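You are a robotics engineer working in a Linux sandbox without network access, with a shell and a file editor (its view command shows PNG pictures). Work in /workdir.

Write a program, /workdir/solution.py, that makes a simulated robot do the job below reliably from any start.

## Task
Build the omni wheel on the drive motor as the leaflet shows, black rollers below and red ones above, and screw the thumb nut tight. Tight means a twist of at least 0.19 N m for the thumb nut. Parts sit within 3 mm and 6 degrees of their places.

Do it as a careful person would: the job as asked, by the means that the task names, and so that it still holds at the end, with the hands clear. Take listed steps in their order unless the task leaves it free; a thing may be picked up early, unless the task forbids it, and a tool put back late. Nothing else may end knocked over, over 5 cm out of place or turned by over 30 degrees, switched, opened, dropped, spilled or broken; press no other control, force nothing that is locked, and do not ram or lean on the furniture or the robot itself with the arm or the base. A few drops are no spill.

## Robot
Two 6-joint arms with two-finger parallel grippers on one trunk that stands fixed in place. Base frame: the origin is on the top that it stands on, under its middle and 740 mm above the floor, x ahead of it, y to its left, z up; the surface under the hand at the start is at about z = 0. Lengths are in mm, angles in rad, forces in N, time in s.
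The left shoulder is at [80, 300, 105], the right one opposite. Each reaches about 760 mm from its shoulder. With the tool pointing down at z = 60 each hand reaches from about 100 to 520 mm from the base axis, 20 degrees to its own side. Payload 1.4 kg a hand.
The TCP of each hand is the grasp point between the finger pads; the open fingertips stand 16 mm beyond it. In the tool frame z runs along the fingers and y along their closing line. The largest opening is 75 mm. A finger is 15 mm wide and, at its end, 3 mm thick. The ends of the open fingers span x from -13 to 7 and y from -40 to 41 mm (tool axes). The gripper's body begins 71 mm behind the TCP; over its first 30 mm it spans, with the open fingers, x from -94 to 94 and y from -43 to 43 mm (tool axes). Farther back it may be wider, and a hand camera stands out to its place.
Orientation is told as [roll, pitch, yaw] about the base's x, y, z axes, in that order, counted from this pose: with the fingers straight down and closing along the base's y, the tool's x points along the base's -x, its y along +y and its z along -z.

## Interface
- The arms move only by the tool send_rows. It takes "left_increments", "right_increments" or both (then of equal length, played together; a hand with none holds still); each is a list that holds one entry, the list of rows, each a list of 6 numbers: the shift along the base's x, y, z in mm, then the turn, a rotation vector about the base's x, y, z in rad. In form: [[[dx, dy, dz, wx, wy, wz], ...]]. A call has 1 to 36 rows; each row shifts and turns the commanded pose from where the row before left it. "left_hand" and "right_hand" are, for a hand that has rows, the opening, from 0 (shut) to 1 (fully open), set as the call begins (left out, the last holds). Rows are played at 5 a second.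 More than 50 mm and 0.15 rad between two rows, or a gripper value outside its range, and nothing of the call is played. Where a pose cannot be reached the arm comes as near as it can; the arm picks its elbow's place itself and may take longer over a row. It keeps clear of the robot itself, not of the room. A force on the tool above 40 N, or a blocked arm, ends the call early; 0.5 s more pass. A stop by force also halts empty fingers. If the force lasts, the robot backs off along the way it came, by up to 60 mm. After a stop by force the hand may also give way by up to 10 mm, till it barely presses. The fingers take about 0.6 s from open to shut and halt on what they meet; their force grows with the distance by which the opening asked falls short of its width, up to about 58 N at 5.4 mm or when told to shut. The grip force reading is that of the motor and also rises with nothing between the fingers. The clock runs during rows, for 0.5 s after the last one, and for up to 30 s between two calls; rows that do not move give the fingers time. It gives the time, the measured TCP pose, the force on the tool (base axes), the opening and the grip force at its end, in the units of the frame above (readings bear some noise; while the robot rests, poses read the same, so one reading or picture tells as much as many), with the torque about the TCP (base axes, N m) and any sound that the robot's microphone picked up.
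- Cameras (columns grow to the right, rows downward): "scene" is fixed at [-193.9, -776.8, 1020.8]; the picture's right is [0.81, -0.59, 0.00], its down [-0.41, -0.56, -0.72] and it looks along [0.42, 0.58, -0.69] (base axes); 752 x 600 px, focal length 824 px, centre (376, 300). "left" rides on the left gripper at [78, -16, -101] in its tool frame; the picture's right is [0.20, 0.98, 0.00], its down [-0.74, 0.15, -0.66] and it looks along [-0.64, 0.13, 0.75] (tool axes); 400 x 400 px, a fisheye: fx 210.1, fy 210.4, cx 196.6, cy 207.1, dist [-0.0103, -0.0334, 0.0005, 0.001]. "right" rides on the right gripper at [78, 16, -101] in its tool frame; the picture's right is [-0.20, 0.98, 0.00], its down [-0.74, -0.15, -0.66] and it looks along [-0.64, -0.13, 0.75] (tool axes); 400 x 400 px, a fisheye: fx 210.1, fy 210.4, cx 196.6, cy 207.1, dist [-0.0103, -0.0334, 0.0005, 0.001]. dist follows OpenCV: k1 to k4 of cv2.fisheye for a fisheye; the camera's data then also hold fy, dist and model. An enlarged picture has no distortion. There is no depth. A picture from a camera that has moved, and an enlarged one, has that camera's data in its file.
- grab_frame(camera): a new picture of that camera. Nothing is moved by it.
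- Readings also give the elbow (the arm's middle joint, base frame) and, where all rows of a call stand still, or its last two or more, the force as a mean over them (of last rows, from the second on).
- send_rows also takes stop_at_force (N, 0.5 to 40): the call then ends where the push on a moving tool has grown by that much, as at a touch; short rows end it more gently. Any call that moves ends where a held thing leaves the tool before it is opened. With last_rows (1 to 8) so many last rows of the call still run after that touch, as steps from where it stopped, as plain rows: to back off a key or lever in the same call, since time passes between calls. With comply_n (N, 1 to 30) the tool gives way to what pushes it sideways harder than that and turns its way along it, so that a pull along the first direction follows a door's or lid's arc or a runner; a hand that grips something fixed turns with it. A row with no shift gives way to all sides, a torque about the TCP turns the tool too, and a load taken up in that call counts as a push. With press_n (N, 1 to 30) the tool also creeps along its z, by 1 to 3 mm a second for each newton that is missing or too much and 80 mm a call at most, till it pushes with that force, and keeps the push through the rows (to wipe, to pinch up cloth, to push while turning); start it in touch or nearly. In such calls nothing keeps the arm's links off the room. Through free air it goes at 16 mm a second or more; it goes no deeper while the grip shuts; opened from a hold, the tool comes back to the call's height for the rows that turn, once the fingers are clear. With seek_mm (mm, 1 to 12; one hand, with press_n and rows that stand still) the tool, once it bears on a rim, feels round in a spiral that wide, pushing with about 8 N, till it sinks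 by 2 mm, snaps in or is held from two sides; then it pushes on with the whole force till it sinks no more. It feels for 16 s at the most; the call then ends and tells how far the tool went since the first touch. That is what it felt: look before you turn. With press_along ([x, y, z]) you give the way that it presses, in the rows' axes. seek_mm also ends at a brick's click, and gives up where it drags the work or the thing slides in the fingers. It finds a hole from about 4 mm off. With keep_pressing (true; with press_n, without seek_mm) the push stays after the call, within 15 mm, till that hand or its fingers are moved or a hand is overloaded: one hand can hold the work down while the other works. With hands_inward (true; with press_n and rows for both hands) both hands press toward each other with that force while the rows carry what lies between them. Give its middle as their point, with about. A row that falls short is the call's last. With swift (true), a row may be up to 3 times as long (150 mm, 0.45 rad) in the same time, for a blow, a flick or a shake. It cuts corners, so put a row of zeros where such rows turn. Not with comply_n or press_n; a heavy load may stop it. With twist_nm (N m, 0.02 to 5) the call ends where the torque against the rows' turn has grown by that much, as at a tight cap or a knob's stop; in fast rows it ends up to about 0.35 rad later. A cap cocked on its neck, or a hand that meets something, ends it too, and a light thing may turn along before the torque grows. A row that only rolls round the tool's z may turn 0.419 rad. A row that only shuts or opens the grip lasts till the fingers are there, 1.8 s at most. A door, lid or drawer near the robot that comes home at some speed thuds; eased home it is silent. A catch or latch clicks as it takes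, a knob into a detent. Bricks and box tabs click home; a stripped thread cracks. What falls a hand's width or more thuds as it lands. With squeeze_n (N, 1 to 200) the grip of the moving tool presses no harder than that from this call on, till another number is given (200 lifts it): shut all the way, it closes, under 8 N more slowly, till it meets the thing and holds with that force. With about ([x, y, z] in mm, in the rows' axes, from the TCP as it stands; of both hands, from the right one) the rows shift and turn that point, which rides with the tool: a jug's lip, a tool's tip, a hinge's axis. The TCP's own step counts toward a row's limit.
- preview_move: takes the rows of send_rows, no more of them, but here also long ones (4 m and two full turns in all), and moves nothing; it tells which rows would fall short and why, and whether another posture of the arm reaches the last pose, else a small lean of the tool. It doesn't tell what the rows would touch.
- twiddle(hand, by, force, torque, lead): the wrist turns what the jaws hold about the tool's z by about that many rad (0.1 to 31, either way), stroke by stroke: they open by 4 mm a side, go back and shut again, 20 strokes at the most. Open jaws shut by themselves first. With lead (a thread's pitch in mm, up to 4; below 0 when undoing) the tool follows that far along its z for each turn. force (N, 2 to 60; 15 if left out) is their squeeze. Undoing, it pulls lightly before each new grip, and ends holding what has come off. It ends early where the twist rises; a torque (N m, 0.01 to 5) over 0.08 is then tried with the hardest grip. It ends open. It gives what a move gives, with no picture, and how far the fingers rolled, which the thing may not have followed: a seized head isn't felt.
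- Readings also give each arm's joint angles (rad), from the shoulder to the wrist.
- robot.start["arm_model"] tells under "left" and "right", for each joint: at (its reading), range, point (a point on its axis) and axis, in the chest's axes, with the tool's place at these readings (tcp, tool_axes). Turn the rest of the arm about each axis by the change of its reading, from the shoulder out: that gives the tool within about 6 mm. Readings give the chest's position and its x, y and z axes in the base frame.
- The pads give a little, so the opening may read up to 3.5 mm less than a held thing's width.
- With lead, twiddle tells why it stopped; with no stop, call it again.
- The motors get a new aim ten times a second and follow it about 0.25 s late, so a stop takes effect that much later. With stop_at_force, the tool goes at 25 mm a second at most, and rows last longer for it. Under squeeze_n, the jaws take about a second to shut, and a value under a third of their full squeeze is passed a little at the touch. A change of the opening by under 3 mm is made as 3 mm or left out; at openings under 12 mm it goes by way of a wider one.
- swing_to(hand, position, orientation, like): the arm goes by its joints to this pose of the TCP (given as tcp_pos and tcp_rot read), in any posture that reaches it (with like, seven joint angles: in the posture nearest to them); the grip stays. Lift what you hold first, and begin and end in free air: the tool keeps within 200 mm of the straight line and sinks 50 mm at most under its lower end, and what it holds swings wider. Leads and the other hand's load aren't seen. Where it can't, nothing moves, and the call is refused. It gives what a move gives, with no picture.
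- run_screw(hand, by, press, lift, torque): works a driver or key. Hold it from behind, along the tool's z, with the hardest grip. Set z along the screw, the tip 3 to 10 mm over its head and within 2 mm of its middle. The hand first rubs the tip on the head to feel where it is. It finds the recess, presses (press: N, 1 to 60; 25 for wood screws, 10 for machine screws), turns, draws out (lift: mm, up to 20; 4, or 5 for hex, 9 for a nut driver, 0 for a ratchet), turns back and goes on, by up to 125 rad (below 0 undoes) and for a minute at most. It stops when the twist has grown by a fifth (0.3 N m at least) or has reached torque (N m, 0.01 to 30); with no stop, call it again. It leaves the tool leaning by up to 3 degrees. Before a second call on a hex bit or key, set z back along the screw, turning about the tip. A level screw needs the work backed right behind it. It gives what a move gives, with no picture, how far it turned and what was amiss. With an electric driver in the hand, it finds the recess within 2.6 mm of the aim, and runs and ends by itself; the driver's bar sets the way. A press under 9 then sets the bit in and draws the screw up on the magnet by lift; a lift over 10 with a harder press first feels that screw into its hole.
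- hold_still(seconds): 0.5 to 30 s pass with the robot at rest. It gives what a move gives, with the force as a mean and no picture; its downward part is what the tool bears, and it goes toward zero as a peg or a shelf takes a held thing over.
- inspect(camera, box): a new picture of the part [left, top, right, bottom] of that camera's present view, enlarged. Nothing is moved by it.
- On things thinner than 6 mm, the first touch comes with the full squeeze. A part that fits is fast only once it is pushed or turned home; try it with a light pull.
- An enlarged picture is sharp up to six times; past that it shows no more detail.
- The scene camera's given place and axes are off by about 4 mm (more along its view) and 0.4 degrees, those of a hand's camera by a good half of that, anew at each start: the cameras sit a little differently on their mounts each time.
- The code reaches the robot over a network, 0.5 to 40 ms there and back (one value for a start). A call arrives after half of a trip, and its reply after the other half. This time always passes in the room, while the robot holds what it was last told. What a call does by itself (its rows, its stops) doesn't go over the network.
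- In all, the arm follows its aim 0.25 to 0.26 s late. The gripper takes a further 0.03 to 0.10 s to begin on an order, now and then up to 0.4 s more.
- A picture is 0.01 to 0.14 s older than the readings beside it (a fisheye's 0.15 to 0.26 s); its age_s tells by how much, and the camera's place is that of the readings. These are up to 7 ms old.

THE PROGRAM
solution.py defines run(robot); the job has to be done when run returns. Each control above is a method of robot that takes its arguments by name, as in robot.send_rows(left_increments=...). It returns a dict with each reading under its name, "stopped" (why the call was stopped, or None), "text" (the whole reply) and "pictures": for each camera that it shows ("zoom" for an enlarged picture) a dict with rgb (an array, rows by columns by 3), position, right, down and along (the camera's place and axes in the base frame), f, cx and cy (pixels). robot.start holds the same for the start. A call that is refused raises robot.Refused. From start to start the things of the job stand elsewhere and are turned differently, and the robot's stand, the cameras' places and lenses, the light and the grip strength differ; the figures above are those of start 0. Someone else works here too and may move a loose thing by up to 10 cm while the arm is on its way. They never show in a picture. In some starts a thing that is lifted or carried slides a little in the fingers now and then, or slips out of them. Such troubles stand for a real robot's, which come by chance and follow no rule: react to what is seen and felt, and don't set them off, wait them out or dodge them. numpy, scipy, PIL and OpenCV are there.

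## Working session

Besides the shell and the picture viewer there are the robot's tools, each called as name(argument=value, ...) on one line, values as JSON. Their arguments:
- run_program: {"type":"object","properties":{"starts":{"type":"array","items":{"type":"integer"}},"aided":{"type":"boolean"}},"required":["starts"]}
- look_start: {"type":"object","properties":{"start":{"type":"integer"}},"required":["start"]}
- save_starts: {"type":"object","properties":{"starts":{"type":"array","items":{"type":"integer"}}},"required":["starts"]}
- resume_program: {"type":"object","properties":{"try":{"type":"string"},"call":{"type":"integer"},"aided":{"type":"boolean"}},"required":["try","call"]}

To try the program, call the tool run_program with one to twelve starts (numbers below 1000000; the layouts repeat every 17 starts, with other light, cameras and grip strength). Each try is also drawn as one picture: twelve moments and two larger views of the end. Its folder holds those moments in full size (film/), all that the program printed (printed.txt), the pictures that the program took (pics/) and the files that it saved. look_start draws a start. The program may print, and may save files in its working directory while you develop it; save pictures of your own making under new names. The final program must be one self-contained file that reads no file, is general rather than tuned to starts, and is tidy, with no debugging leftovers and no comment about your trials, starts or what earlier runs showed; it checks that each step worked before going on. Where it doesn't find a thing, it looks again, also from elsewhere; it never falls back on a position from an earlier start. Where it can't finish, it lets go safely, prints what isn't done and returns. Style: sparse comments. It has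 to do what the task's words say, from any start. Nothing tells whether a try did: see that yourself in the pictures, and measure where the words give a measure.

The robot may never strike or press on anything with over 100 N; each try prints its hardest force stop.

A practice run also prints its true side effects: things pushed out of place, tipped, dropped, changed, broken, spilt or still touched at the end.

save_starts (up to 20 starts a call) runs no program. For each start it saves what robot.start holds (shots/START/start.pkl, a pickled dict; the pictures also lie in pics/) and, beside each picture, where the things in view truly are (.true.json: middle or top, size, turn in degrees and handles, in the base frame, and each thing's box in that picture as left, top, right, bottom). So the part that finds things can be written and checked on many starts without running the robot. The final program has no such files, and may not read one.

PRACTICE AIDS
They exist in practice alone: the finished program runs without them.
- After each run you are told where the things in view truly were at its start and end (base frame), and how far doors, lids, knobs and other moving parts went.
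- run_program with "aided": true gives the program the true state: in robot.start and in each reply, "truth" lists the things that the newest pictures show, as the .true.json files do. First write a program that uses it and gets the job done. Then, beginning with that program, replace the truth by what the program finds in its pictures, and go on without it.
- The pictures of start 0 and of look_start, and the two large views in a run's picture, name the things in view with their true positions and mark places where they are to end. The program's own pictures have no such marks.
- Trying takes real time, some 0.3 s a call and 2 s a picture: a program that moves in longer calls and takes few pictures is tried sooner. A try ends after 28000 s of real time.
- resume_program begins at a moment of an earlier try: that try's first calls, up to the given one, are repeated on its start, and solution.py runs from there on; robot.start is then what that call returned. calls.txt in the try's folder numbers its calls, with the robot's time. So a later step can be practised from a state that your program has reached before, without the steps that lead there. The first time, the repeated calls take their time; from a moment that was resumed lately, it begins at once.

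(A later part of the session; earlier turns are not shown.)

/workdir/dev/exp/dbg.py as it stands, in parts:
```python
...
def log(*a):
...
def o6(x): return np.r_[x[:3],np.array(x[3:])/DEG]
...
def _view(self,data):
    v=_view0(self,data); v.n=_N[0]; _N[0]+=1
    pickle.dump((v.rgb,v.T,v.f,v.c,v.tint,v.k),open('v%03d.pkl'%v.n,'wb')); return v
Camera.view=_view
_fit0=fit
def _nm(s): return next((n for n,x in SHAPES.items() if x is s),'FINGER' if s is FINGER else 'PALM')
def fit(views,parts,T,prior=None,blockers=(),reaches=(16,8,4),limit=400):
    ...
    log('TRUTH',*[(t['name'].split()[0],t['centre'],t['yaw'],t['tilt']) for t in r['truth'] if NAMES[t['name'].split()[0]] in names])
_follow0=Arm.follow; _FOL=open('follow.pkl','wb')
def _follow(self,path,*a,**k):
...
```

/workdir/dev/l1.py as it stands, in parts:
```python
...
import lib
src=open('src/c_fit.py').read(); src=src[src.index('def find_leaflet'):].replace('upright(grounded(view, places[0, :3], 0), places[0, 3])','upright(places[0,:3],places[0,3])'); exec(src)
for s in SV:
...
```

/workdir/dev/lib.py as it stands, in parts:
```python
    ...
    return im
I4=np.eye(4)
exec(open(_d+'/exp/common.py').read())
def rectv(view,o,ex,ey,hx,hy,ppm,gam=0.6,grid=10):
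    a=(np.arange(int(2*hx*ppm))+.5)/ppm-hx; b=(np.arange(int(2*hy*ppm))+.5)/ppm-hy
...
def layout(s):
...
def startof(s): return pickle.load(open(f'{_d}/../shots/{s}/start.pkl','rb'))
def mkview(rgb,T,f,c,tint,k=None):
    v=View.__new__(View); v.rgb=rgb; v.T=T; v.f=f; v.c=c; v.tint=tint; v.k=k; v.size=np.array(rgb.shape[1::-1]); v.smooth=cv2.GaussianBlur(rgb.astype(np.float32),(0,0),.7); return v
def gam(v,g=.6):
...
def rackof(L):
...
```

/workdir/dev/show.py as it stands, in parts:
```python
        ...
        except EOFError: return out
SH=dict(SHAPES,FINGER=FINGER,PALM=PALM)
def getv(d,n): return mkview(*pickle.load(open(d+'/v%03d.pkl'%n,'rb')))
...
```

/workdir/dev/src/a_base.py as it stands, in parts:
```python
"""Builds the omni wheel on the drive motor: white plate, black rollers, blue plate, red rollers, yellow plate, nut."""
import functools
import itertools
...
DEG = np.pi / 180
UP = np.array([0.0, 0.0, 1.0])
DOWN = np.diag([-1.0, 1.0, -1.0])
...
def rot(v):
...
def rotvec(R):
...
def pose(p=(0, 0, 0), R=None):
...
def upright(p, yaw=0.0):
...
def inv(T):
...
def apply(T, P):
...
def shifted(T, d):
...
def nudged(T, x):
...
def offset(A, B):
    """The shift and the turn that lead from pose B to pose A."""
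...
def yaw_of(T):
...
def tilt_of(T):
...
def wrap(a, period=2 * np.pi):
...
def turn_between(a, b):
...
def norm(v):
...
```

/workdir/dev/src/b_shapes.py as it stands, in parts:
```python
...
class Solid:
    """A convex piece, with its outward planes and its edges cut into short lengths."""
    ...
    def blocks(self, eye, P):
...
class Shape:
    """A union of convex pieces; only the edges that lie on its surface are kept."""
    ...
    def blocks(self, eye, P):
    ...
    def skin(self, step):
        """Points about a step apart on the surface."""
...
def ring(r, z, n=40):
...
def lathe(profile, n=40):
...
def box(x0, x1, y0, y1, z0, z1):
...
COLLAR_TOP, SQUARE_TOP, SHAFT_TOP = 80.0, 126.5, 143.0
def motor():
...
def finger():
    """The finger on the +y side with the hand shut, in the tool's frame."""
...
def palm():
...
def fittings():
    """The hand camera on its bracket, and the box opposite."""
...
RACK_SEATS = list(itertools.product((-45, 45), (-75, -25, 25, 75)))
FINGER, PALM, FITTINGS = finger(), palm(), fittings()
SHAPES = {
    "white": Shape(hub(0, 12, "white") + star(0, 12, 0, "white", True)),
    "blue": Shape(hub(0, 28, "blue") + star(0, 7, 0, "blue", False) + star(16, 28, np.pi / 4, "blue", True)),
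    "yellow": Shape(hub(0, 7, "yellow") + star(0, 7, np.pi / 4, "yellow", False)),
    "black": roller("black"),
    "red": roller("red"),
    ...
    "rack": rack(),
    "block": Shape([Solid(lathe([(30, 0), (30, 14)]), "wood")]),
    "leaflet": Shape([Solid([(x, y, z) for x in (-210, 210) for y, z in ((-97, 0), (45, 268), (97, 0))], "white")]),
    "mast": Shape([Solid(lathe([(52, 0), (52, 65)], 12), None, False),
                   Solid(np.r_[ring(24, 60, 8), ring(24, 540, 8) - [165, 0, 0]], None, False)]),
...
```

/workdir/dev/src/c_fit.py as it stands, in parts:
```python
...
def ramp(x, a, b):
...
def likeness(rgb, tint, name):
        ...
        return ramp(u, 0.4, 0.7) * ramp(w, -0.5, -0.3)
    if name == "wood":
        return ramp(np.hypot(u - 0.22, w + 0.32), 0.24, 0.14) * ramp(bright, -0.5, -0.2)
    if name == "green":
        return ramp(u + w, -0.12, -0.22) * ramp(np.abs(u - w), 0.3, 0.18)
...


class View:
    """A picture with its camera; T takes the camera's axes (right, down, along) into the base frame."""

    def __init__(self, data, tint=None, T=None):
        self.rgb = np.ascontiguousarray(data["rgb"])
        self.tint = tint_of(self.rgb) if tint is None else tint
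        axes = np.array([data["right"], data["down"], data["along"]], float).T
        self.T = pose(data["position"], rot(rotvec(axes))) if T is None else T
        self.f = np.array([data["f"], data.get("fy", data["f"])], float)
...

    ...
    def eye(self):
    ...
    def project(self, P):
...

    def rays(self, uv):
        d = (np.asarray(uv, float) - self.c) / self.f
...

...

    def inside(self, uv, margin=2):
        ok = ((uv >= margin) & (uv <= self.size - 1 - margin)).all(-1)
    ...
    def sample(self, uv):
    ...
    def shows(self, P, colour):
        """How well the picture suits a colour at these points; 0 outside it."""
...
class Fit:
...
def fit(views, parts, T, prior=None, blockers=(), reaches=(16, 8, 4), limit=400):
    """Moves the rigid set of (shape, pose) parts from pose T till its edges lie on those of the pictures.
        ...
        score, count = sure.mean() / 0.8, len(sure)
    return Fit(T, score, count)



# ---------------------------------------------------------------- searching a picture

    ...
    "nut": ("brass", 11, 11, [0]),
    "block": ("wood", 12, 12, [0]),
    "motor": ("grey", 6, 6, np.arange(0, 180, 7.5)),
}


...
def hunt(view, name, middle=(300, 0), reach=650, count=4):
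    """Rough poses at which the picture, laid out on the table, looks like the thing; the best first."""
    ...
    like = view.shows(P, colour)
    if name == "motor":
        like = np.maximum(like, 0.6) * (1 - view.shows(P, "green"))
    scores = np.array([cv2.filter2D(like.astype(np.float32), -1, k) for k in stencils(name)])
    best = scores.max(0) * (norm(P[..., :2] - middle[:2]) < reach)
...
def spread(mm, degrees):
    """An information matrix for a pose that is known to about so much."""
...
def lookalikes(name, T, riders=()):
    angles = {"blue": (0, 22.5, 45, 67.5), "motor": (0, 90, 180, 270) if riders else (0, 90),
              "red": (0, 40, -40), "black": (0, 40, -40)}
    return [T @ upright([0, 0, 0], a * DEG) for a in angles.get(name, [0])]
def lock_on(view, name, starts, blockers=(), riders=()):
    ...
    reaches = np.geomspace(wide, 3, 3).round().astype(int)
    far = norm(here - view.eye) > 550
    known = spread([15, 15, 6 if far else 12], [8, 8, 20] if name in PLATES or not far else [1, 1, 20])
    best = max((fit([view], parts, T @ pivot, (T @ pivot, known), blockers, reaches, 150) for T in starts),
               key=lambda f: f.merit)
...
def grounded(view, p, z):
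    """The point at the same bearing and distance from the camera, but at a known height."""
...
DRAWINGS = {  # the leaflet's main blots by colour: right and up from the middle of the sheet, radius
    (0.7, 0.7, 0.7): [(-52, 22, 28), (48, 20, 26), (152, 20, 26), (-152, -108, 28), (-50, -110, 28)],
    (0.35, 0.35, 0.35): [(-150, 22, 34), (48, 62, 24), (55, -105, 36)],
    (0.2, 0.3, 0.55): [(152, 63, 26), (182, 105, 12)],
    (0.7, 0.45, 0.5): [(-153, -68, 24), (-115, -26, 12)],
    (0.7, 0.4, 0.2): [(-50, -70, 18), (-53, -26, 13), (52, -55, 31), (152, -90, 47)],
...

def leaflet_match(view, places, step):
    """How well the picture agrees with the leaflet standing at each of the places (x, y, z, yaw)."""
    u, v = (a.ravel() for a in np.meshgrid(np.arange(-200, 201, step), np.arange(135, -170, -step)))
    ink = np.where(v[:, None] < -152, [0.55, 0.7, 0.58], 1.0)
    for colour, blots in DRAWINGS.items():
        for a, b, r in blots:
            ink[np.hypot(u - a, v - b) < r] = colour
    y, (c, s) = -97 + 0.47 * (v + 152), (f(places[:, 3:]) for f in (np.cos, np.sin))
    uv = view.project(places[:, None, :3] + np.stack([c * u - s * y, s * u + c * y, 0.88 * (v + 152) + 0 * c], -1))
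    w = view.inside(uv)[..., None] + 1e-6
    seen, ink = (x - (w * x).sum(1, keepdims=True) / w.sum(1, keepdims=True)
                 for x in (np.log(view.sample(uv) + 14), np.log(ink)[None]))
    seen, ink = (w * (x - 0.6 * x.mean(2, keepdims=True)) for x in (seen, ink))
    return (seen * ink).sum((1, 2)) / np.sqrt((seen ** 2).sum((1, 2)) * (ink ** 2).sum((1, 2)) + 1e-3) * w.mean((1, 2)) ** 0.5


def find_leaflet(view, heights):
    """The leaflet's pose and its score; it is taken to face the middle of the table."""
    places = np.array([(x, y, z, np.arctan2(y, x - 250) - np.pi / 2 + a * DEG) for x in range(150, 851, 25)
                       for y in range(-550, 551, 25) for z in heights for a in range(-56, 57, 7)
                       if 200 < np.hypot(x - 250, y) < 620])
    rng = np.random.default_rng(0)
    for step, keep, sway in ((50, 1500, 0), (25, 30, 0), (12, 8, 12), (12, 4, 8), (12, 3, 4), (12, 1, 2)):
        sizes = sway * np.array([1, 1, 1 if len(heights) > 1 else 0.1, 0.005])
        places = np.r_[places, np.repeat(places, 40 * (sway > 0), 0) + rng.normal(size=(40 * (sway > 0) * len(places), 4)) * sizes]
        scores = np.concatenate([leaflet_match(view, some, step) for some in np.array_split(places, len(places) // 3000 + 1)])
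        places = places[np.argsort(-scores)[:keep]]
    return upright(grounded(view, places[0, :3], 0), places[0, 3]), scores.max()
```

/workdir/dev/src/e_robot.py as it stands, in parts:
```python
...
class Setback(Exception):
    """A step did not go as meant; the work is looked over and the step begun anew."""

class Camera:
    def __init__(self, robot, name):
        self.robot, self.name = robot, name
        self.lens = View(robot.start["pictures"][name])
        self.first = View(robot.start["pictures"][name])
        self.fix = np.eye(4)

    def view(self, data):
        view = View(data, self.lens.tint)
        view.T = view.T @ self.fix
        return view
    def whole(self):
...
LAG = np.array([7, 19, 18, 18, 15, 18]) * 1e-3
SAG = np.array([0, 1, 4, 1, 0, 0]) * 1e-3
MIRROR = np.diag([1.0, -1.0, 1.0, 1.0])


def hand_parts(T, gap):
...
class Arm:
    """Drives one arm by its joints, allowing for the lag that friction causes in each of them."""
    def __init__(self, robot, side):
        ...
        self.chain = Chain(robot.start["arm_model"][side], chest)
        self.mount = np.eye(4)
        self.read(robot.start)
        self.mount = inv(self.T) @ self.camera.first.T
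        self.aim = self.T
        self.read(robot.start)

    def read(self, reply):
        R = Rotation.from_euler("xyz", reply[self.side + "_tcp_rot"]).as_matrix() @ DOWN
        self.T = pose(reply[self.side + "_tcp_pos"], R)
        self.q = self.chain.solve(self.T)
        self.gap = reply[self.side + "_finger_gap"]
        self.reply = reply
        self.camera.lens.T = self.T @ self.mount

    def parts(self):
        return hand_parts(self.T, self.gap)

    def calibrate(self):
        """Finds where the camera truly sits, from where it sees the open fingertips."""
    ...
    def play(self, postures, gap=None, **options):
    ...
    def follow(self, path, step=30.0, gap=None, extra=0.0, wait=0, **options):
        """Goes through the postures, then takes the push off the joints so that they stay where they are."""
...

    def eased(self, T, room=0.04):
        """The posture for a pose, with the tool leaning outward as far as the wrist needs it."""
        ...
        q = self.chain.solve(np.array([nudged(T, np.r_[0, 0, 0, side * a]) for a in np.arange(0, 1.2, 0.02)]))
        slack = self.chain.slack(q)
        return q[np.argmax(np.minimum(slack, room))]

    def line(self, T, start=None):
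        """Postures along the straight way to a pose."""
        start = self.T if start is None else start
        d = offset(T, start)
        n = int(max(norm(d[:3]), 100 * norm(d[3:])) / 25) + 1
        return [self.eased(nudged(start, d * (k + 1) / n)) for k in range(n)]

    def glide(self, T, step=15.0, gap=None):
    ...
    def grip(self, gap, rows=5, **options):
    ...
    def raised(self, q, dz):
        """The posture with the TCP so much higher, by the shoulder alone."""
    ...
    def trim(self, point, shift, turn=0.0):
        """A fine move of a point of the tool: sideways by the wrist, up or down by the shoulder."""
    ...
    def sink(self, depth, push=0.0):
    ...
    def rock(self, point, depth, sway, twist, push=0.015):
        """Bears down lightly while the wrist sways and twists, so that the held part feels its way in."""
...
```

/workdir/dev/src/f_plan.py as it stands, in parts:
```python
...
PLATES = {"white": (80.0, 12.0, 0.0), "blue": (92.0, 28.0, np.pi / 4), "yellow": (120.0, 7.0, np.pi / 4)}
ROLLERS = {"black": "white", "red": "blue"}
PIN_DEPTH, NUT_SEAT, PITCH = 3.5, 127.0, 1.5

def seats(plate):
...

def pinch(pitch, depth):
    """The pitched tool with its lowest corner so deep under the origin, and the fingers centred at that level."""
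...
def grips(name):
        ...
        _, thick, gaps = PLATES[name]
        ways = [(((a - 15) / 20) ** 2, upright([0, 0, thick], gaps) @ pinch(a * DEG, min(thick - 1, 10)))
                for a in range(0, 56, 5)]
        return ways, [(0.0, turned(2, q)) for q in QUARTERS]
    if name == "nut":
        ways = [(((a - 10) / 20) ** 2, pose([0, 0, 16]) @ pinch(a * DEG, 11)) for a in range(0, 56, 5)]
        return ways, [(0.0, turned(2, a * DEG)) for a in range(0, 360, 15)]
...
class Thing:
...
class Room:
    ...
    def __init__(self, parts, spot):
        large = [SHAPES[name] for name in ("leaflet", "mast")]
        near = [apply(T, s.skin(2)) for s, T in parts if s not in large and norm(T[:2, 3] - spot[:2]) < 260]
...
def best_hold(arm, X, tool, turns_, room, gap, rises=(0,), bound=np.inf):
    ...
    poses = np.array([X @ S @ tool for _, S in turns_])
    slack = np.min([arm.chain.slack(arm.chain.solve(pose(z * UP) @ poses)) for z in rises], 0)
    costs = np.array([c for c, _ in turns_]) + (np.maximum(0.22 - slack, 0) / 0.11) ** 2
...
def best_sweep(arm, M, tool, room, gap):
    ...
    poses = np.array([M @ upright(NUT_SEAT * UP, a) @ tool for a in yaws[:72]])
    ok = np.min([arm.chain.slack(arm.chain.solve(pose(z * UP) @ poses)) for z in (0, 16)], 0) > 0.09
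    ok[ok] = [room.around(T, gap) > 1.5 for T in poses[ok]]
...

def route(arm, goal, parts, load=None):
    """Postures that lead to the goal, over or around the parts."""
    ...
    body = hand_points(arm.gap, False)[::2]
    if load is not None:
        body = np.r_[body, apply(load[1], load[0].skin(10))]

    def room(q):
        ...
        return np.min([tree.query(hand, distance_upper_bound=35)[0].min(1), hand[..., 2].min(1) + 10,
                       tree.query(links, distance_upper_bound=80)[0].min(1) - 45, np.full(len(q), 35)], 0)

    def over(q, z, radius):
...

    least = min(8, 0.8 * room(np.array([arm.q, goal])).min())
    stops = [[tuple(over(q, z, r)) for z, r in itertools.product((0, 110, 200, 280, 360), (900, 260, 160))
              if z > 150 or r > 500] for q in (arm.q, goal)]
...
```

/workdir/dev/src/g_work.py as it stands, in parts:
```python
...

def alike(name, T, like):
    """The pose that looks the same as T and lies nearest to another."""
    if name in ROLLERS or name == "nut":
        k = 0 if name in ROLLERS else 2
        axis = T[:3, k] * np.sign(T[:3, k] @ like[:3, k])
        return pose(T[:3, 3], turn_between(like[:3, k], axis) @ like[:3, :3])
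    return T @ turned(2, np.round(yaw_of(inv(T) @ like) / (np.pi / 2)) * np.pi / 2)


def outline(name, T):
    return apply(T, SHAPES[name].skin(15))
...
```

```bash
cd /workdir/dev; cp -r src src_ctx3; python3 - <<'E'
import re
def sub(f,a,b,n=1):
    s=open(f).read(); assert s.count(a)>=1,(f,a); open(f,'w').write(s.replace(a,b) if n==0 else s.replace(a,b,n))
f='src/b_shapes.py'
sub(f,'''FINGER, PALM, FITTINGS = finger(), palm(), fittings()
''','''FINGER, PALM, FITTINGS = finger(), palm(), fittings()
LINK = Shape([Solid(lathe([(50, 0), (50, 264)], 12), None, False)])
SHEET = Shape([Solid([(x, y + e, z) for x in (-210, 210) for y, z in ((-71, -134), (71, 134)) for e in (0, 2)], "grey")])
''')
sub(f,'''    "block": Shape([Solid(lathe([(30, 0), (30, 14)]), "wood")]),
    "leaflet": Shape([Solid([(x, y, z) for x in (-210, 210) for y, z in ((-97, 0), (45, 268), (97, 0))], "white")]),
''','''    "leaflet": Shape([Solid([(x, y, z) for x in (-210, 210) for y, z in ((-97, 0), (45, 268), (97, 0))], None, False)]),
''')
f='src/c_fit.py'
sub(f,'''    if name == "wood":
        return ramp(np.hypot(u - 0.22, w + 0.32), 0.24, 0.14) * ramp(bright, -0.5, -0.2)
''','')
sub(f,'''    "block": ("wood", 12, 12, [0]),
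''','')
sub(f,'''    "motor": ("grey", 6, 6, np.arange(0, 180, 7.5)),
''','''    "motor": ("grey", 6, 6, np.arange(0, 180, 7.5)),
    "rack": ("grey", 4, 4, np.arange(0, 180, 7.5)),
''')
sub(f,'''    def __init__(self, data, tint=None, T=None):
        self.rgb = np.ascontiguousarray(data["rgb"])
''','''    def __init__(self, data, tint=None, fixed=False):
        self.rgb, self.fixed = np.ascontiguousarray(data["rgb"]), fixed
''')
sub(f,'''rot(rotvec(axes))) if T is None else T''','''rot(rotvec(axes)))''')
s=open(f).read(); a=s.index('    def rays(self, uv):'); b=s.index('    def inside(self, uv'); open(f,'w').write(s[:a]+s[b:])
sub(f,'''    if name == "motor":
        like = np.maximum(like, 0.6) * (1 - view.shows(P, "green"))
''','''    if colour == "grey":
        like = np.maximum(like, 0.6 * view.inside(view.project(P))) * (1 - view.shows(P, "green"))
''')
sub(f,'''"red": (0, 40, -40), "black": (0, 40, -40)}''','''"rack": (0, 90), "red": (0, 40, -40), "black": (0, 40, -40)}''')
sub(f,'''    far = norm(here - view.eye) > 550
    known = spread([15, 15, 6 if far else 12], [8, 8, 20] if name in PLATES or not far else [1, 1, 20])
''','''    known = spread([15, 15, 6 if view.fixed else 12], [1, 1, 20] if view.fixed and name not in PLATES else [8, 8, 20])
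''')
sub(f,'''    return Fit(T, score, count)



''','''    return Fit(T, score, count)


''')
s=open(f).read(); a=s.index('def leaflet_match')
open(f,'w').write(s[:a]+'''def leaflet_match(view, places, step):
    """How well the picture agrees with the leaflet standing at each of the places (x, y, z, yaw)."""
    u, v = (a.ravel() for a in np.meshgrid(np.arange(-200, 201, step), np.arange(135, -170, -step)))
    ink = np.where(v[:, None] < -152, [0.55, 0.7, 0.58], 1.0)
    for colour, blots in DRAWINGS.items():
        for a, b, r in blots:
            ink[np.hypot(u - a, v - b) < r] = colour
    y, z, c, s = -97 + 0.47 * (v + 152), 0.88 * (v + 152), np.cos(places[:, 3:]), np.sin(places[:, 3:])
    uv = view.project(places[:, None, :3] + np.stack(np.broadcast_arrays(c * u - s * y, s * u + c * y, z), -1))
    w = view.inside(uv)[..., None] + 1e-6
    seen, ink = (x - (w * x).sum(1, keepdims=True) / w.sum(1, keepdims=True)
                 for x in (np.log(view.sample(uv) + 14), np.log(ink)[None]))
    seen, ink = (w * (x - 0.6 * x.mean(2, keepdims=True)) for x in (seen, ink))
    size = (seen ** 2).sum((1, 2)) * (ink ** 2).sum((1, 2)) + 1e-3
    return (seen * ink).sum((1, 2)) * np.sqrt(w.mean((1, 2)) / size)


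def find_leaflet(view):
    """Finds the leaflet, which faces the middle of the table, by its drawings and then by its edges."""
    places = np.array([(x, y, z, np.arctan2(y, x - 250) - np.pi / 2 + a * DEG)
                       for x in range(150, 851, 25) for y in range(-550, 551, 25) if 200 < np.hypot(x - 250, y) < 620
                       for z in ([0] if view.fixed else range(-44, 45, 22)) for a in range(-56, 57, 7)])
    rng = np.random.default_rng(0)
    for step, keep, sway in ((50, 1500, 0), (25, 30, 0), (12, 8, 12), (12, 4, 8), (12, 1, 4)):
        more = np.repeat(places, 40 if sway else 0, 0)
        places = np.r_[places, rng.normal(more, sway * np.array([1, 1, 0.1 if view.fixed else 1, 0.005]))]
        scores = np.concatenate([leaflet_match(view, places[k:k + 3000], step) for k in range(0, len(places), 3000)])
        places = places[np.argsort(-scores)[:keep]]
    middle = pose([0, -25, 134])
    T = upright(places[0, :3], places[0, 3]) @ middle
    known = spread([30, 30, 4], [0.5, 0.5, 8]) if view.fixed else spread(40, 8)
    found = fit([view], [(SHEET, np.eye(4))], T, (T, known), (), (12, 8, 5, 3))
    T = upright(grounded(view, found.T[:3, 3], middle[2, 3]), yaw_of(found.T)) @ inv(middle)
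    return Fit(T, min(found.score, 1.6 * scores.max()), found.count)
''')
f='src/e_robot.py'
sub(f,'''class Camera:
    def __init__(self, robot, name):
        self.robot, self.name = robot, name
        self.lens = View(robot.start["pictures"][name])
        self.first = View(robot.start["pictures"][name])
        self.fix = np.eye(4)

    def view(self, data):
        view = View(data, self.lens.tint)
''','''class Moved(Setback):
    """A thing was found in a new place, which has been noted."""


class Camera:
    def __init__(self, robot, name):
        self.robot, self.name = robot, name
        self.lens = View(robot.start["pictures"][name])
        self.fix = np.eye(4)

    def view(self, data):
        view = View(data, self.lens.tint, self.name == "scene")
''')
sub(f,'''        self.mount = np.eye(4)
        self.read(robot.start)
        self.mount = inv(self.T) @ self.camera.first.T
        self.aim = self.T
        self.read(robot.start)

    def read(self, reply):
        R = Rotation.from_euler("xyz", reply[self.side + "_tcp_rot"]).as_matrix() @ DOWN
        self.T = pose(reply[self.side + "_tcp_pos"], R)
        self.q = self.chain.solve(self.T)
        self.gap = reply[self.side + "_finger_gap"]
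        self.reply = reply
        self.camera.lens.T = self.T @ self.mount

    def parts(self):
        return hand_parts(self.T, self.gap)
''','''        self.aim = self.reading(robot.start)
        self.mount = inv(self.aim) @ self.camera.lens.T
        self.load = None
        self.read(robot.start)

    def reading(self, reply):
        R = Rotation.from_euler("xyz", reply[self.side + "_tcp_rot"]).as_matrix() @ DOWN
        return pose(reply[self.side + "_tcp_pos"], R)

    def read(self, reply):
        self.T = self.reading(reply)
        self.q = self.chain.solve(self.T)
        self.gap, self.twist = reply[self.side + "_finger_gap"], reply[self.side + "_ft_torque"][2]
        self.reply = reply
        self.camera.lens.T = self.T @ self.mount

    def held(self):
        return self.T @ self.load.T

    def parts(self):
        return hand_parts(self.T, self.gap)

    def with_load(self):
        return self.parts() + ([(self.load.shape, self.held())] if self.load else [])

    def column(self):
        return LINK, pose(self.chain.foot - 110 * UP)

    def body(self):
        joints = self.chain.frames(self.q)[1]
        links = [(LINK, pose(a, turn_between(UP, b - a))) for a, b in zip(joints[:2], joints[1:3])]
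        return [self.column(), *links, (FITTINGS, self.T), *self.with_load()]

    def own_room(self, q):
        """How much farther the hand is from the arm's own column and upper arm than it has to be."""
        T, joints = self.chain.frames(q)
        P = np.einsum("nij,pj->npi", T[:, :3, :3], BULK) + T[:, None, :3, 3]
        foot, room = self.chain.foot[None], []
        for a, b, least in ((foot, foot + 105 * UP, 78), (joints[:, 0], joints[:, 1], 60)):
            d, link = P - a[:, None], (b - a)[:, None]
            along = np.clip((d * link).sum(2) / (link * link).sum(2), 0, 1)
            room.append(norm(d - along[..., None] * link).min(1) - least)
        return np.minimum(*room)

    def slack(self, poses):
        """How freely the arm takes these poses; under 0.03 it does not."""
        q = self.chain.solve(poses)
        return np.minimum(self.chain.slack(q), 0.03 + self.own_room(q) / 160)
''')
sub(f,'''MIRROR = np.diag([1.0, -1.0, 1.0, 1.0])
''','''MIRROR = np.diag([1.0, -1.0, 1.0, 1.0])
BULK = np.r_[FITTINGS.skin(35), PALM.points, box(-10, 7, -35, 35, 16, 16)]
''')
sub(f,'''    def eased(self, T, room=0.04):''','''    def eased(self, T):''')
sub(f,'''        slack = self.chain.slack(q)
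        return q[np.argmax(np.minimum(slack, room))]

    def line(self, T, start=None):
        """Postures along the straight way to a pose."""
        start = self.T if start is None else start
        d = offset(T, start)
        n = int(max(norm(d[:3]), 100 * norm(d[3:])) / 25) + 1
        return [self.eased(nudged(start, d * (k + 1) / n)) for k in range(n)]
''','''        return q[np.argmax(np.minimum(self.chain.slack(q), 0.04))]

    def aloft(self, heading, height):
        """The drawn-in posture at a heading, which counts toward the middle of the table."""
        turn = -np.sign(self.chain.foot[1]) * heading * DEG
        return self.eased(upright(self.chain.foot, turn) @ pose([190, 0, height], DOWN))

    def line(self, T):
        """Postures along the straight way to a pose."""
        d = offset(T, self.T)
        n = int(max(norm(d[:3]), 100 * norm(d[3:])) / 25) + 1
        return [self.eased(nudged(self.T, d * (k + 1) / n)) for k in range(n)]
''')
f='src/f_plan.py'
sub(f,'''        large = [SHAPES[name] for name in ("leaflet", "mast")]''','''        large = SHAPES["leaflet"], SHAPES["mast"], LINK''')
sub(f,'''np.min([arm.chain.slack(arm.chain.solve(pose(z * UP) @ poses)) for z in rises], 0)''','''np.min([arm.slack(pose(z * UP) @ poses) for z in rises], 0)''')
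sub(f,'''np.min([arm.chain.slack(arm.chain.solve(pose(z * UP) @ poses)) for z in (0, 16)], 0)''','''np.min([arm.slack(pose(z * UP) @ poses) for z in (0, 16)], 0)''')
sub(f,'''        ways = [(((a - 15) / 20) ** 2, upright([0, 0, thick], gaps) @ pinch(a * DEG, min(thick - 1, 10)))
                for a in range(0, 56, 5)]''','''        ways = [(((a - 15) / 20) ** 2, upright([0, 0, thick], gaps) @ pinch(a * DEG, min(thick - 1, 10)))
                for a in range(-15, 56, 5)]''')
sub(f,'''pinch(a * DEG, 11)) for a in range(0, 56, 5)]''','''pinch(a * DEG, 11)) for a in range(-15, 56, 5)]''')
sub(f,'''def route(arm, goal, parts, load=None):''','''def route(arm, goal, parts):''')
sub(f,'''    if load is not None:
        body = np.r_[body, apply(load[1], load[0].skin(10))]
''','''    if arm.load:
        body = np.r_[body, apply(arm.load.T, arm.load.shape.skin(10))]
''')
sub(f,'''tree.query(links, distance_upper_bound=80)[0].min(1) - 45, np.full(len(q), 35)], 0)''','''tree.query(links, distance_upper_bound=80)[0].min(1) - 45,
                       np.minimum(arm.own_room(q) + 15, 35)], 0)''')
sub(f,'''    least = min(8, 0.8 * room(np.array([arm.q, goal])).min())
''','''    here, there = room(np.array([arm.q, goal]))
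    least = min(8, 0.8 * here, max(0.8 * there, 3))
''')
E
cat > src/g_survey.py <<'E'


# ---------------------------------------------------------------- finding the things

STEPS = {"white": 1, "black": 4, "blue": 1, "red": 4, "yellow": 1, "nut": 1}
LOOKOUTS = [(side, heading) for headings in ((35, -5), (80, 120, -40)) for side in (0, 1) for heading in headings]
SURE = {"motor": 0.55, "rack": 0.5, "nut": 0.6, "black": 0.6}


def outline(name, T):
    return apply(T, SHAPES[name].skin(15))


def hidden(view, p, parts):
    return any(shape.blocks(apply(inv(T), view.eye), apply(inv(T), [p]))[0] for shape, T in parts)


class Bench:
    """What lies where on the table, and what is on the motor's shaft (in the motor's frame)."""

    def __init__(self, robot):
        self.scene = Camera(robot, "scene")
        self.arms = [Arm(robot, side) for side in ("left", "right")]
        self.arm = self.arms[0]
        self.things = [Thing("mast", np.eye(4))]
        self.wheel = [Thing("motor", np.eye(4))]
        self.motor = None

    def named(self, name):
        return [t for t in self.things if t.name == name]

    def fitted(self, name):
        return [t for t in self.wheel if t.name == name]

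    def due(self):
        return next((name for name, count in STEPS.items() if len(self.fitted(name)) < count), None)

    def lying(self, name):
        """How many of a kind should still lie on the table."""
        return STEPS[name] - len(self.fitted(name)) - sum(bool(a.load) and a.load.name == name for a in self.arms)

    def wheel_parts(self, M, without=None):
        return [(t.shape, M @ t.T) for t in self.wheel if t is not without]

    def parts(self):
        return [t.part for t in self.things] + (self.wheel_parts(self.motor) if self.motor is not None else [])

    def room(self, spot):
        return Room(self.parts() + [arm.column() for arm in self.arms], spot)

    def travel(self, q, gap=None):
        arm, other = sorted(self.arms, key=lambda a: a is not self.arm)
        if np.abs(q - arm.q).max() > 0.03 or gap is not None:
            arm.follow(route(arm, q, self.parts() + other.body()), 22 if arm.load else 32, gap)

    def park(self):
        self.travel(self.arm.aloft(-25, 320))

    def use(self, arm):
        if arm is not self.arm:
            self.park()
            self.arm = arm

    def begin(self):
        """Draws both hands up and in, and finds the leaflet, the one tall thing that is in their way."""
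        for arm in self.arms:
            if not arm.calibrate():
                arm.calibrate()
            arm.glide(shifted(arm.T, 80 * UP), 30, 75)
            arm.follow([arm.aloft(35, 260)])
        found = [find_leaflet(camera.whole()) for camera in (self.scene, *(arm.camera for arm in self.arms))]
        for heading in (0, 60):
            for arm in self.arms if max(f.merit for f in found) < 0.65 else []:
                arm.follow([arm.aloft(35, 320), arm.aloft(heading, 320)])
                found += [find_leaflet(arm.camera.whole()), find_leaflet(self.scene.whole())]
        log('leaflet', [(round(f.merit, 2), f.T[:2, 3].round(), round(yaw_of(f.T) / DEG)) for f in found])
        best = max(found, key=lambda f: f.merit + 0.1 * (f is found[0]))
        if best.merit < 0.5:
            raise Setback("the leaflet is not to be seen")
        self.things.append(Thing("leaflet", best.T))

    def search(self, camera, view, name, count, taken=()):
        """Things of a kind that a view shows, each checked in an enlarged picture: (pose, fit, picture)."""
        riders = self.wheel_parts(np.eye(4))[1:] if name == "motor" else []
        screens = [t.part for t in self.things if t.name in ("leaflet", "mast")]
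        screens += self.wheel_parts(self.motor) if self.motor is not None else []
        screens += [p for arm in self.arms for p in (arm.with_load() if arm.camera is camera else arm.body())]
        roughs = [T for T in hunt(view, name, count=count + 12) if all(norm(T[:2, 3] - p[:2]) > r for p, r in taken)]
        roughs.sort(key=lambda T: hidden(view, T[:3, 3] + 10 * UP, screens) and name != "motor")
        finds = []
        for rough in [T for T in roughs if not hidden(view, T[:3, 3], [t.part for t in self.named("leaflet")])][:count + 2]:
            zoom = camera.zoom(np.r_[outline(name, rough), apply(rough, ring(65 * bool(riders), 110, 8))]
                               if name == "motor" else outline(name, rough), 22)
            starts = [shifted(S, k * (S[:3, 3] - view.eye)) for k in ((0,) if view.fixed else (0, -0.07, 0.07))
                      for L in lookalikes(name, rough, riders) for S in scattered(L, name in ("motor", "rack"), 14)]
            found = lock_on(zoom, name, starts, screens, riders)
            T = found.T if name in PLATES else upright(found.T[:3, 3], yaw_of(alike(name, found.T, rough)
                                                                                if name in ROLLERS else found.T))
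            if not view.fixed or name not in PLATES:
                T = pose(grounded(view, T[:3, 3], rough[2, 3]) if not view.fixed else [*T[:2, 3], rough[2, 3]], T[:3, :3])
            log('search', camera.name, name, 'rough', rough[:2, 3], 'merit', found.merit, found.count, 'at', found.T[:3, 3], '->', T[:3, 3], yaw_of(T) / DEG, tilt_of(found.T) / DEG)
            if found.merit > SURE.get(name, 0.5) and all(norm(T[:2, 3] - F[:2, 3]) > 25 for F, *_ in finds):
                finds.append((T, found, zoom))
            if len(finds) == count:
                break
        return finds

    def look_over(self, camera):
        """Notes those of the things still missing that a camera shows."""
        view = camera.whole()
        short = lambda name: len(self.named(name)) < self.lying(name)
        rollers, taken = {name: [] for name in ROLLERS}, []
        for R, found, zoom in self.search(camera, view, "rack", 1) if any(map(short, ROLLERS)) else []:
            self.things = [t for t in self.things if t.name != "rack"] + [Thing("rack", R)]
            for x, y in RACK_SEATS:
                X = found.T @ pose([x, y, 22])
                merits = {n: fit([zoom], [(SHAPES[n], np.eye(4))], X, (X, spread(2, 3)), (), (6, 3)).merit for n in ROLLERS}
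                name = max(merits, key=merits.get)
                log('seat', x, y, name, merits[name])
                if merits[name] > 0.45:
                    rollers[name].append(R @ pose([x, y, 22]))
                    taken.append((X[:3, 3], 22))
        if self.motor is None:
            for T, *_ in self.search(camera, view, "motor", 1, [(t.place, 110) for t in self.named("rack")]):
                self.motor = T
        for name in filter(short, STEPS):
            poses = rollers.get(name, [])
            if len(poses) < self.lying(name):
                poses += [T for T, *_ in self.search(camera, view, name, self.lying(name) - len(poses),
                                                     taken if name in ROLLERS else ())]
            if len(poses) > len(self.named(name)):
                self.things = [t for t in self.things if t.name != name] + [Thing(name, T) for T in poses]

    def survey(self):
        """Finds the motor and the parts anew, by the scene camera and then from one lookout after another."""
        for self.arm in sorted(self.arms, key=lambda a: a is not self.arm):
            self.park()
        self.things, self.motor = self.named("mast") + self.named("leaflet"), None
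        self.look_over(self.scene)
        for k, (side, heading) in enumerate(LOOKOUTS):
            missing = [name for name in STEPS if len(self.named(name)) < self.lying(name)]
            log('missing', missing, self.motor is None)
            if self.motor is not None and (not missing or k > 3 and self.due() not in missing):
                break
            self.use(self.arms[side])
            try:
                self.travel(self.arm.aloft(heading, 260), None if self.arm.load else 75)
            except Setback:
                continue
            self.look_over(self.arm.camera)
        if self.motor is None:
            raise Setback("the motor is not to be seen")
E
python3 - <<'E'
def sub(f,a,b):
    s=open(f).read(); assert s.count(a)==1,(f,a); open(f,'w').write(s.replace(a,b))
sub('src/f_plan.py','''def pinch(pitch, depth):''','''def alike(name, T, like):
    """The pose that looks the same as T and lies nearest to another."""
    if name in ROLLERS or name == "nut":
        k = 0 if name in ROLLERS else 2
        axis = T[:3, k] * np.sign(T[:3, k] @ like[:3, k])
        return pose(T[:3, 3], turn_between(like[:3, k], axis) @ like[:3, :3])
    return T @ turned(2, np.round(yaw_of(inv(T) @ like) / (np.pi / 2)) * np.pi / 2)


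def pinch(pitch, depth):''')
E
git mv 2>/dev/null; rm src/g_work.py
cat > src/h_work.py <<'E'


# ---------------------------------------------------------------- handling the parts

ANCHOR = pose([0, 0, 110])
OPENING = {"white": (54, 44), "blue": (54, 44), "yellow": (54, 44), "black": (41, 36), "red": (41, 36), "nut": (54, 47)}
WIDTH = {"white": 34, "blue": 34, "yellow": 34, "black": 26, "red": 26, "nut": 35}
SQUEEZE = {"black": 22, "red": 22, "nut": 22}
TIGHT = 0.42  # N m at the wrist, of which up to 0.17 is its own friction

Plan = collections.namedtuple("Plan", "cost arm thing seat tool turn", defaults=[None] * 5)


class Work(Bench):
    """Takes parts and fits them, watching through the hand's camera.

    self.seen is the motor's pose as that camera sees it, so it shares the errors of the hand's readings.
    """

    def __init__(self, robot):
        super().__init__(robot)
        self.seen = None
        self.failures = 0
        self.tight = False
        self.rng = np.random.default_rng(0)

    def top_plate(self):
        return [t for t in self.wheel if t.name in PLATES or t.name == "motor"][-1]

    def free_seats(self, name):
        if name not in ROLLERS:
            return [pose(UP * (PLATES[name][0] if name in PLATES else NUT_SEAT))]
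        plate = self.top_plate()
        places = [plate.T @ L for L in seats(plate.name)]
        return [L for L in places if all(norm(t.place - L[:3, 3]) > 20 for t in self.fitted(name))]

    def hold_at_seat(self, arm, name, seat, tool, room, bound=np.inf):
        if name == "nut":
            return best_sweep(arm, self.motor, tool, room, OPENING[name][1])[:2]
        rise = 10 if name in ROLLERS else 132 - seat[2, 3]
        return best_hold(arm, self.motor @ seat, tool, grips(name)[1], room, OPENING[name][1], (0, rise), bound)

    def options(self, name):
        """Arms and holds, the cheapest first; after a failure their order is shaken up."""
        return sorted(((c + (arm is not self.arm) + self.rng.uniform(0, 2 * self.failures), arm, tool)
                       for c, tool in grips(name)[0] for arm in self.arms), key=lambda option: option[0])

    def choose(self, name, seat):
        """The best arm, part and hold for bringing a part to a seat, or with no seat just for taking it."""
        sources = [(t, self.room(t.place)) for t in self.named(name)]
        room, best = self.room(self.motor[:3, 3]), Plan(np.inf)
        for cost, arm, tool in self.options(name):
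            if seat is not None and cost < best.cost:
                more, turn = self.hold_at_seat(arm, name, seat, tool, room, best.cost - cost)
                cost += np.inf if turn is None else more
            for thing, around in sources if cost < best.cost else []:
                more, turn = best_hold(arm, thing.T, tool, grips(name)[1], around, OPENING[name][0], (0, 20), best.cost - cost)
                if turn is not None:
                    best = Plan(cost + more, arm, thing, seat, tool, turn)
        return best

    def see(self, name, T, known):
        """A close look at one part."""
        view = self.arm.camera.zoom(outline(name, T), 8)
        found = fit([view], [(SHAPES[name], np.eye(4))], T, (T, known), self.arm.parts())
        if found.score < 0.45:
            found = lock_on(view, name, scattered(T, 2, 5), self.arm.parts())
        if found.merit < 0.4:
            raise Setback("the " + name + " is out of sight")
        return alike(name, found.T, T)

    def spot(self, name, T, riders=()):
        """Finds a thing in the hand camera's whole view: where it is thought to be, or else nearby."""
        view, blockers = self.arm.camera.whole(), self.arm.with_load()
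        best = lock_on(view, name, scattered(T, 3 if name == "motor" else 2), blockers, riders)
        if best.merit < 0.55 or name == "motor" and not riders:
            others = [lock_on(view, name, [S for L in lookalikes(name, rough, riders) for S in scattered(L, 1)],
                              blockers, riders) for rough in [best.T] + hunt(view, name, T[:3, 3], 130, 3)]
            best = max([best] + others, key=lambda f: f.merit - norm(f.T[:3, 3] - T[:3, 3]) / 1000)
        log('spot', name, best.score, best.count, o6(offset(best.T, T)))
        if best.merit < 0.5:
            raise Setback("the " + name + " is not where it was")
        return best.T

    def close_in(self, name, X, tool, heights):
        """Brings the open hand to its hold on a part, and gives the part's pose."""
        arm = self.arm
        for height in heights:
            error = offset(shifted(X @ tool, height * UP), arm.T)
            log('pick', height, o6(error))
            if norm(error[:2]) < 1.5 and abs(error[2]) < 2 and norm(error[3:]) < 3 * DEG:
                break
            if norm(error[:3]) > 7 or norm(error[3:]) > 3 * DEG:
                arm.glide(nudged(arm.T, error))
            else:
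                arm.trim(arm.T[:3, 3], error[:3])
            X = self.see(name, X, spread(4, 2))
        if norm(offset(X @ tool, arm.T)[:3]) > 5:
            raise Setback("the hand does not get to the " + name)
        return X

    def take(self, plan):
        arm, thing, name = self.arm, plan.thing, plan.thing.name
        self.travel(arm.eased(shifted(thing.T @ plan.turn @ plan.tool, 55 * UP)), OPENING[name][0])
        X = alike(name, self.spot(name, thing.T), thing.T)
        if norm(X[:2, 3] - thing.place[:2]) > 30 or abs(yaw_of(inv(thing.T) @ X)) > 15 * DEG:
            thing.T = upright([*X[:2, 3], thing.place[2]], yaw_of(X))
            raise Moved("the " + name + " has been moved")
        X = self.close_in(name, self.see(name, X @ plan.turn, spread(8, 5)), plan.tool, (20, 0, 0, 0, 0))
        arm.grip(0, 7, squeeze_n=SQUEEZE.get(name, 200))
        log('gap', arm.gap, arm.reply[arm.side + '_grasp_force'])
        if abs(arm.gap - WIDTH[name]) > 5:
            raise Setback("the " + name + " is not gripped")
        arm.load = Thing(name, inv(arm.T) @ X)
        self.things.remove(thing)
        arm.glide(shifted(arm.T, 40 * UP))
        arm.load.T = inv(arm.T) @ self.see(name, arm.held(), spread(4, 5))
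        log('held', o6(offset(inv(arm.load.T), plan.tool)), arm.gap)

    def set_down(self):
        """Lays the held part on a bare spot of the table, as near to its middle as may be."""
        arm, name, view = self.arm, self.arm.load.name, self.scene.whole()
        size = norm(arm.load.shape.points[:, :2]).max() + 20
        parts = cKDTree(np.concatenate([apply(T, shape.skin(8)) for shape, T in self.parts()]))
        spots = np.array(list(itertools.product(range(120, 481, 30), range(-300, 301, 30), [14 * (name in ROLLERS)])))
        bare = view.shows(spots[:, None] + np.r_[ring(size, 0, 12), ring(size / 2, 0, 6)], "green").mean(1)
        costs = norm(spots - [250, 0, 0]) + 1000 * (1 - bare) + self.rng.uniform(0, 60, len(spots))
        turns_ = [(0.0, turned(2, a * DEG)) for a in range(0, 360, 15)]
        for spot in spots[np.argsort(costs)]:
            if parts.query(spot)[0] > size:
                lying = pose(spot, turn_between(arm.held()[:3, 2], UP) @ arm.held()[:3, :3])
                turn = best_hold(arm, lying, inv(arm.load.T), turns_, self.room(spot), OPENING[name][1], (0, 20), 8)[1]
                if turn is not None:
                    break
        else:
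            raise Setback("there is no room to lay the " + name + " down")
        T = lying @ turn @ inv(arm.load.T)
        self.travel(arm.eased(shifted(T, 45 * UP)))
        arm.glide(shifted(T, -5 * UP), 6)
        arm.grip(OPENING[name][1], 4)
        arm.load = None
        self.things.append(Thing(name, lying @ turn))
        arm.glide(shifted(arm.T, 55 * UP), 10)

    def find_wheel(self):
        Y = self.spot("motor", self.motor, self.wheel_parts(np.eye(4))[1:])
        if norm((Y @ ANCHOR)[:2, 3] - self.motor[:2, 3]) > 30 or abs(yaw_of(inv(self.motor) @ Y)) > 15 * DEG:
            self.motor = upright((Y @ ANCHOR)[:3, 3] * [1, 1, 0], yaw_of(Y))
            raise Moved("the motor has been moved")
        self.seen = Y

    def refit_wheel(self, views, known, without=None):
        A = self.seen @ ANCHOR
        blockers = self.arm.with_load() + ([(without.shape, self.seen @ without.T)] if without else [])
        found = fit(views, self.wheel_parts(inv(ANCHOR), without), A, (A, known), blockers)
        self.seen = found.T @ inv(ANCHOR)
        if found.score < 0.4:
            self.find_wheel()

    def sight(self, known=spread(3, 1.2)):
        """Sees the held part and the wheel together."""
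        arm, load, X, top = self.arm, self.arm.load, self.arm.held(), self.top_plate()
        wide = apply(self.seen, ring(45, 60, 8) if top.name == "motor" else ring(60, top.place[2] + 6, 12))
        views = [arm.camera.zoom(outline(load.name, X), 8), arm.camera.zoom(np.r_[wide, [X[:3, 3]]], 6)]
        blockers = arm.parts() + self.wheel_parts(self.seen)
        found = fit(views, [(load.shape, np.eye(4))], X, (X, spread(2, 3)), blockers, (10, 5, 3))
        load.T = inv(arm.T) @ (alike(load.name, found.T, X) if found.score > 0.45 else self.see(load.name, X, spread(5, 8)))
        self.refit_wheel(views, known)
        if top.name != "motor":
            P = self.seen @ top.T
            P = fit(views, [(top.shape, np.eye(4))], P, (P, spread(1, [0.5, 0.5, 2])),
                    arm.with_load() + self.wheel_parts(self.seen, top), (6, 3)).T
            self.turn_plate(top, yaw_of(inv(self.seen) @ P))
            self.seen = P @ inv(top.T)

    def turn_plate(self, plate, yaw):
        """Notes a plate's play on the shaft; its rollers turn with it."""
        turn = turned(2, np.clip(wrap(yaw, np.pi / 2), -0.07, 0.07) - yaw_of(plate.T))
        for t in self.wheel:
            if t is plate or ROLLERS.get(t.name) == plate.name:
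                t.T = turn @ t.T

    def line_up(self, base, seat, height, tolerance):
        """Brings the held part over a seat (in the frame of a fitted part) so that the shoulder would lower it there."""
        arm = self.arm
        for tries in range(6):
            X, goal = arm.held(), self.seen @ base.T @ seat
            above = turn_between(self.seen[:3, 2], UP) @ (X[:3, 3] - goal[:3, 3])
            lowered = arm.chain.forward(arm.raised(arm.q, -above[2])) @ arm.load.T
            miss = -above - (lowered[:3, 3] - X[:3, 3])
            turn = rotvec(alike(arm.load.name, goal, lowered)[:3, :3] @ lowered[:3, :3].T)
            log('line', height, 'above', above[2], 'miss', miss[:2], 'turn', turn / DEG)
            coarse = abs(above[2] - height) > 9 or norm(miss[:2]) > 6 or norm(turn[:2]) > 3 * DEG
            if not coarse and (tries > 3 or norm(miss[:2]) < tolerance and abs(turn[2]) < 1.5 * tolerance * DEG):
                return above[2]
            if coarse:
                q = arm.chain.solve(nudged(lowered, np.r_[miss, turn]) @ inv(arm.load.T))
                arm.follow([arm.raised(q, height)], 10)
            else:
                arm.trim(X[:3, 3], [*miss[:2], (height - above[2]) * (abs(height - above[2]) > 3)], turn[2])
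            self.sight()
        raise Setback("the " + arm.load.name + " does not get over its seat")

    def bring(self, seat):
        """Carries the part over its seat, clear above the shaft, and finds the wheel there."""
        arm = self.arm
        height = SHAFT_TOP + 25 - seat[2, 3] - arm.load.shape.points[:, 2].min() / 2
        self.travel(arm.raised(arm.chain.solve(self.motor @ seat @ inv(arm.load.T)), height))
        self.find_wheel()
        self.sight(spread(6, 3))

    def lies(self, base, seat):
        """Where the held part is, seen from its seat."""
        return inv(self.seen @ base.T @ seat) @ self.arm.held()

    def locate(self, part, known):
        """Sees the wheel, and where a part that is no longer held lies on it: (pose, fit, the wide view)."""
        arm = self.arm
        views = [arm.camera.zoom(outline(part.name, self.seen @ part.T), 12),
                 arm.camera.zoom(apply(self.seen, np.r_[ring(62, 60, 12), ring(62, 130, 12)]), 6)]
        self.refit_wheel(views, spread(4, 1.5), part)
        X = self.seen @ part.T
        found = fit(views, [(part.shape, np.eye(4))], X, (X, known), arm.parts() + self.wheel_parts(self.seen, part))
        return inv(self.seen) @ alike(part.name, found.T, X), found, views[1]

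    def let_go(self, seat):
        """Opens, draws the hand up, and sees that the part sits."""
        arm, part = self.arm, Thing(self.arm.load.name, seat)
        arm.grip(OPENING[part.name][1], 4)
        arm.load = None
        arm.glide(shifted(arm.T, 25 * UP), 8)
        lies, found, view = self.locate(part, spread(4, 5))
        error = offset(lies, seat)
        log('LIES', part.name, o6(error), found.score)
        if found.score < 0.4 or norm(error[:3]) > 2.5 or norm(error[3:]) > 5 * DEG:
            raise Setback("the " + part.name + " does not sit")
        self.wheel.append(part)
        if part.name in PLATES:
            self.turn_plate(part, yaw_of(lies))
        arm.glide(shifted(arm.T, 30 * UP))

    def fit_plate(self, seat, turn):
        arm, level, base = self.arm, seat[2, 3], self.top_plate()
        at = lambda z: pose((z - base.place[2]) * UP) @ turn
        self.bring(pose(140 * UP) @ turn)
        self.line_up(base, at(140), 13, 1.5)
        arm.sink(self.line_up(base, at(123), 10, 0.9) + min(123 - level, 8), 0.005)
        for tries in range(6):
            self.sight()
            left = self.lies(base, at(level))[2, 3]
            log('plate left', left, o6(offset(self.lies(base, at(level)), np.eye(4))), 'read', arm.T[2, 3], arm.reply[arm.side + '_wrist_force'])
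            if left < 1.5:
                break
            if left + level < 121.5 and left > 9 and tries < 3:
                arm.follow(arm.line(shifted(arm.T, -left * UP)), 5, extra=0.003)
            else:
                arm.rock(arm.held()[:3, 3], min(left, 6), 1.5, 3 * DEG)
        self.let_go(upright(level * UP, yaw_of(base.T)))

    def fit_roller(self, place, turn):
        """Lowers the roller into its notches; where a pin catches, it lifts and aims a little aside."""
        arm, base = self.arm, self.top_plate()
        seat, caught = inv(base.T) @ place @ turn, []
        self.bring(place @ turn)
        self.line_up(base, seat, 42, 6)
        for _ in range(7):
            aim = min(np.arange(-3, 3.1, 0.25), key=lambda x: abs(x) + 3 * sum(max(1.2 - abs(x - c), 0) for c in caught))
            arm.sink(self.line_up(base, seat @ pose([aim, 0, 0]), 19.5, 0.6), 0.003)
            self.sight()
            lies = turn @ self.lies(base, seat)
            log('roller left', aim, o6(offset(lies @ inv(turn), np.eye(4))), 'read', arm.T[2, 3], arm.reply[arm.side + '_wrist_force'])
            if lies[2, 3] < 3:
                return self.let_go(base.T @ seat @ inv(turn))
            if lies[2, 3] > 9:
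                caught.append((inv(turn) @ lies)[0, 3])
            arm.sink(lies[2, 3] - 20)
            self.sight()
        raise Setback("the " + arm.load.name + " roller does not go in")

    def screw_path(self, X, tool, angle, step, press=0.0):
        """Postures that turn the nut clockwise from pose X, and down its thread."""
        return [self.arm.chain.solve(X @ upright(-(PITCH * a / (2 * np.pi) + press) * UP, -a) @ tool)
                for a in np.linspace(0, angle, int(angle / step) + 2)]

    def fit_nut(self, seat, turn):
        """Sets the nut on the end of the shaft and starts it on the thread."""
        arm, base = self.arm, self.wheel[0]
        self.bring(pose(141 * UP) @ turn)
        arm.sink(self.line_up(base, pose(141 * UP) @ turn, 8, 0.6) + 3, 0.003)
        for _ in range(4):
            self.sight()
            left = self.lies(base, pose(THREAD_TOP * UP))[2, 3]
            log('nut left', left)
            if left < 1.5:
                break
            arm.rock(arm.held()[:3, 3], min(left, 4), 1.5, 0)
        else:
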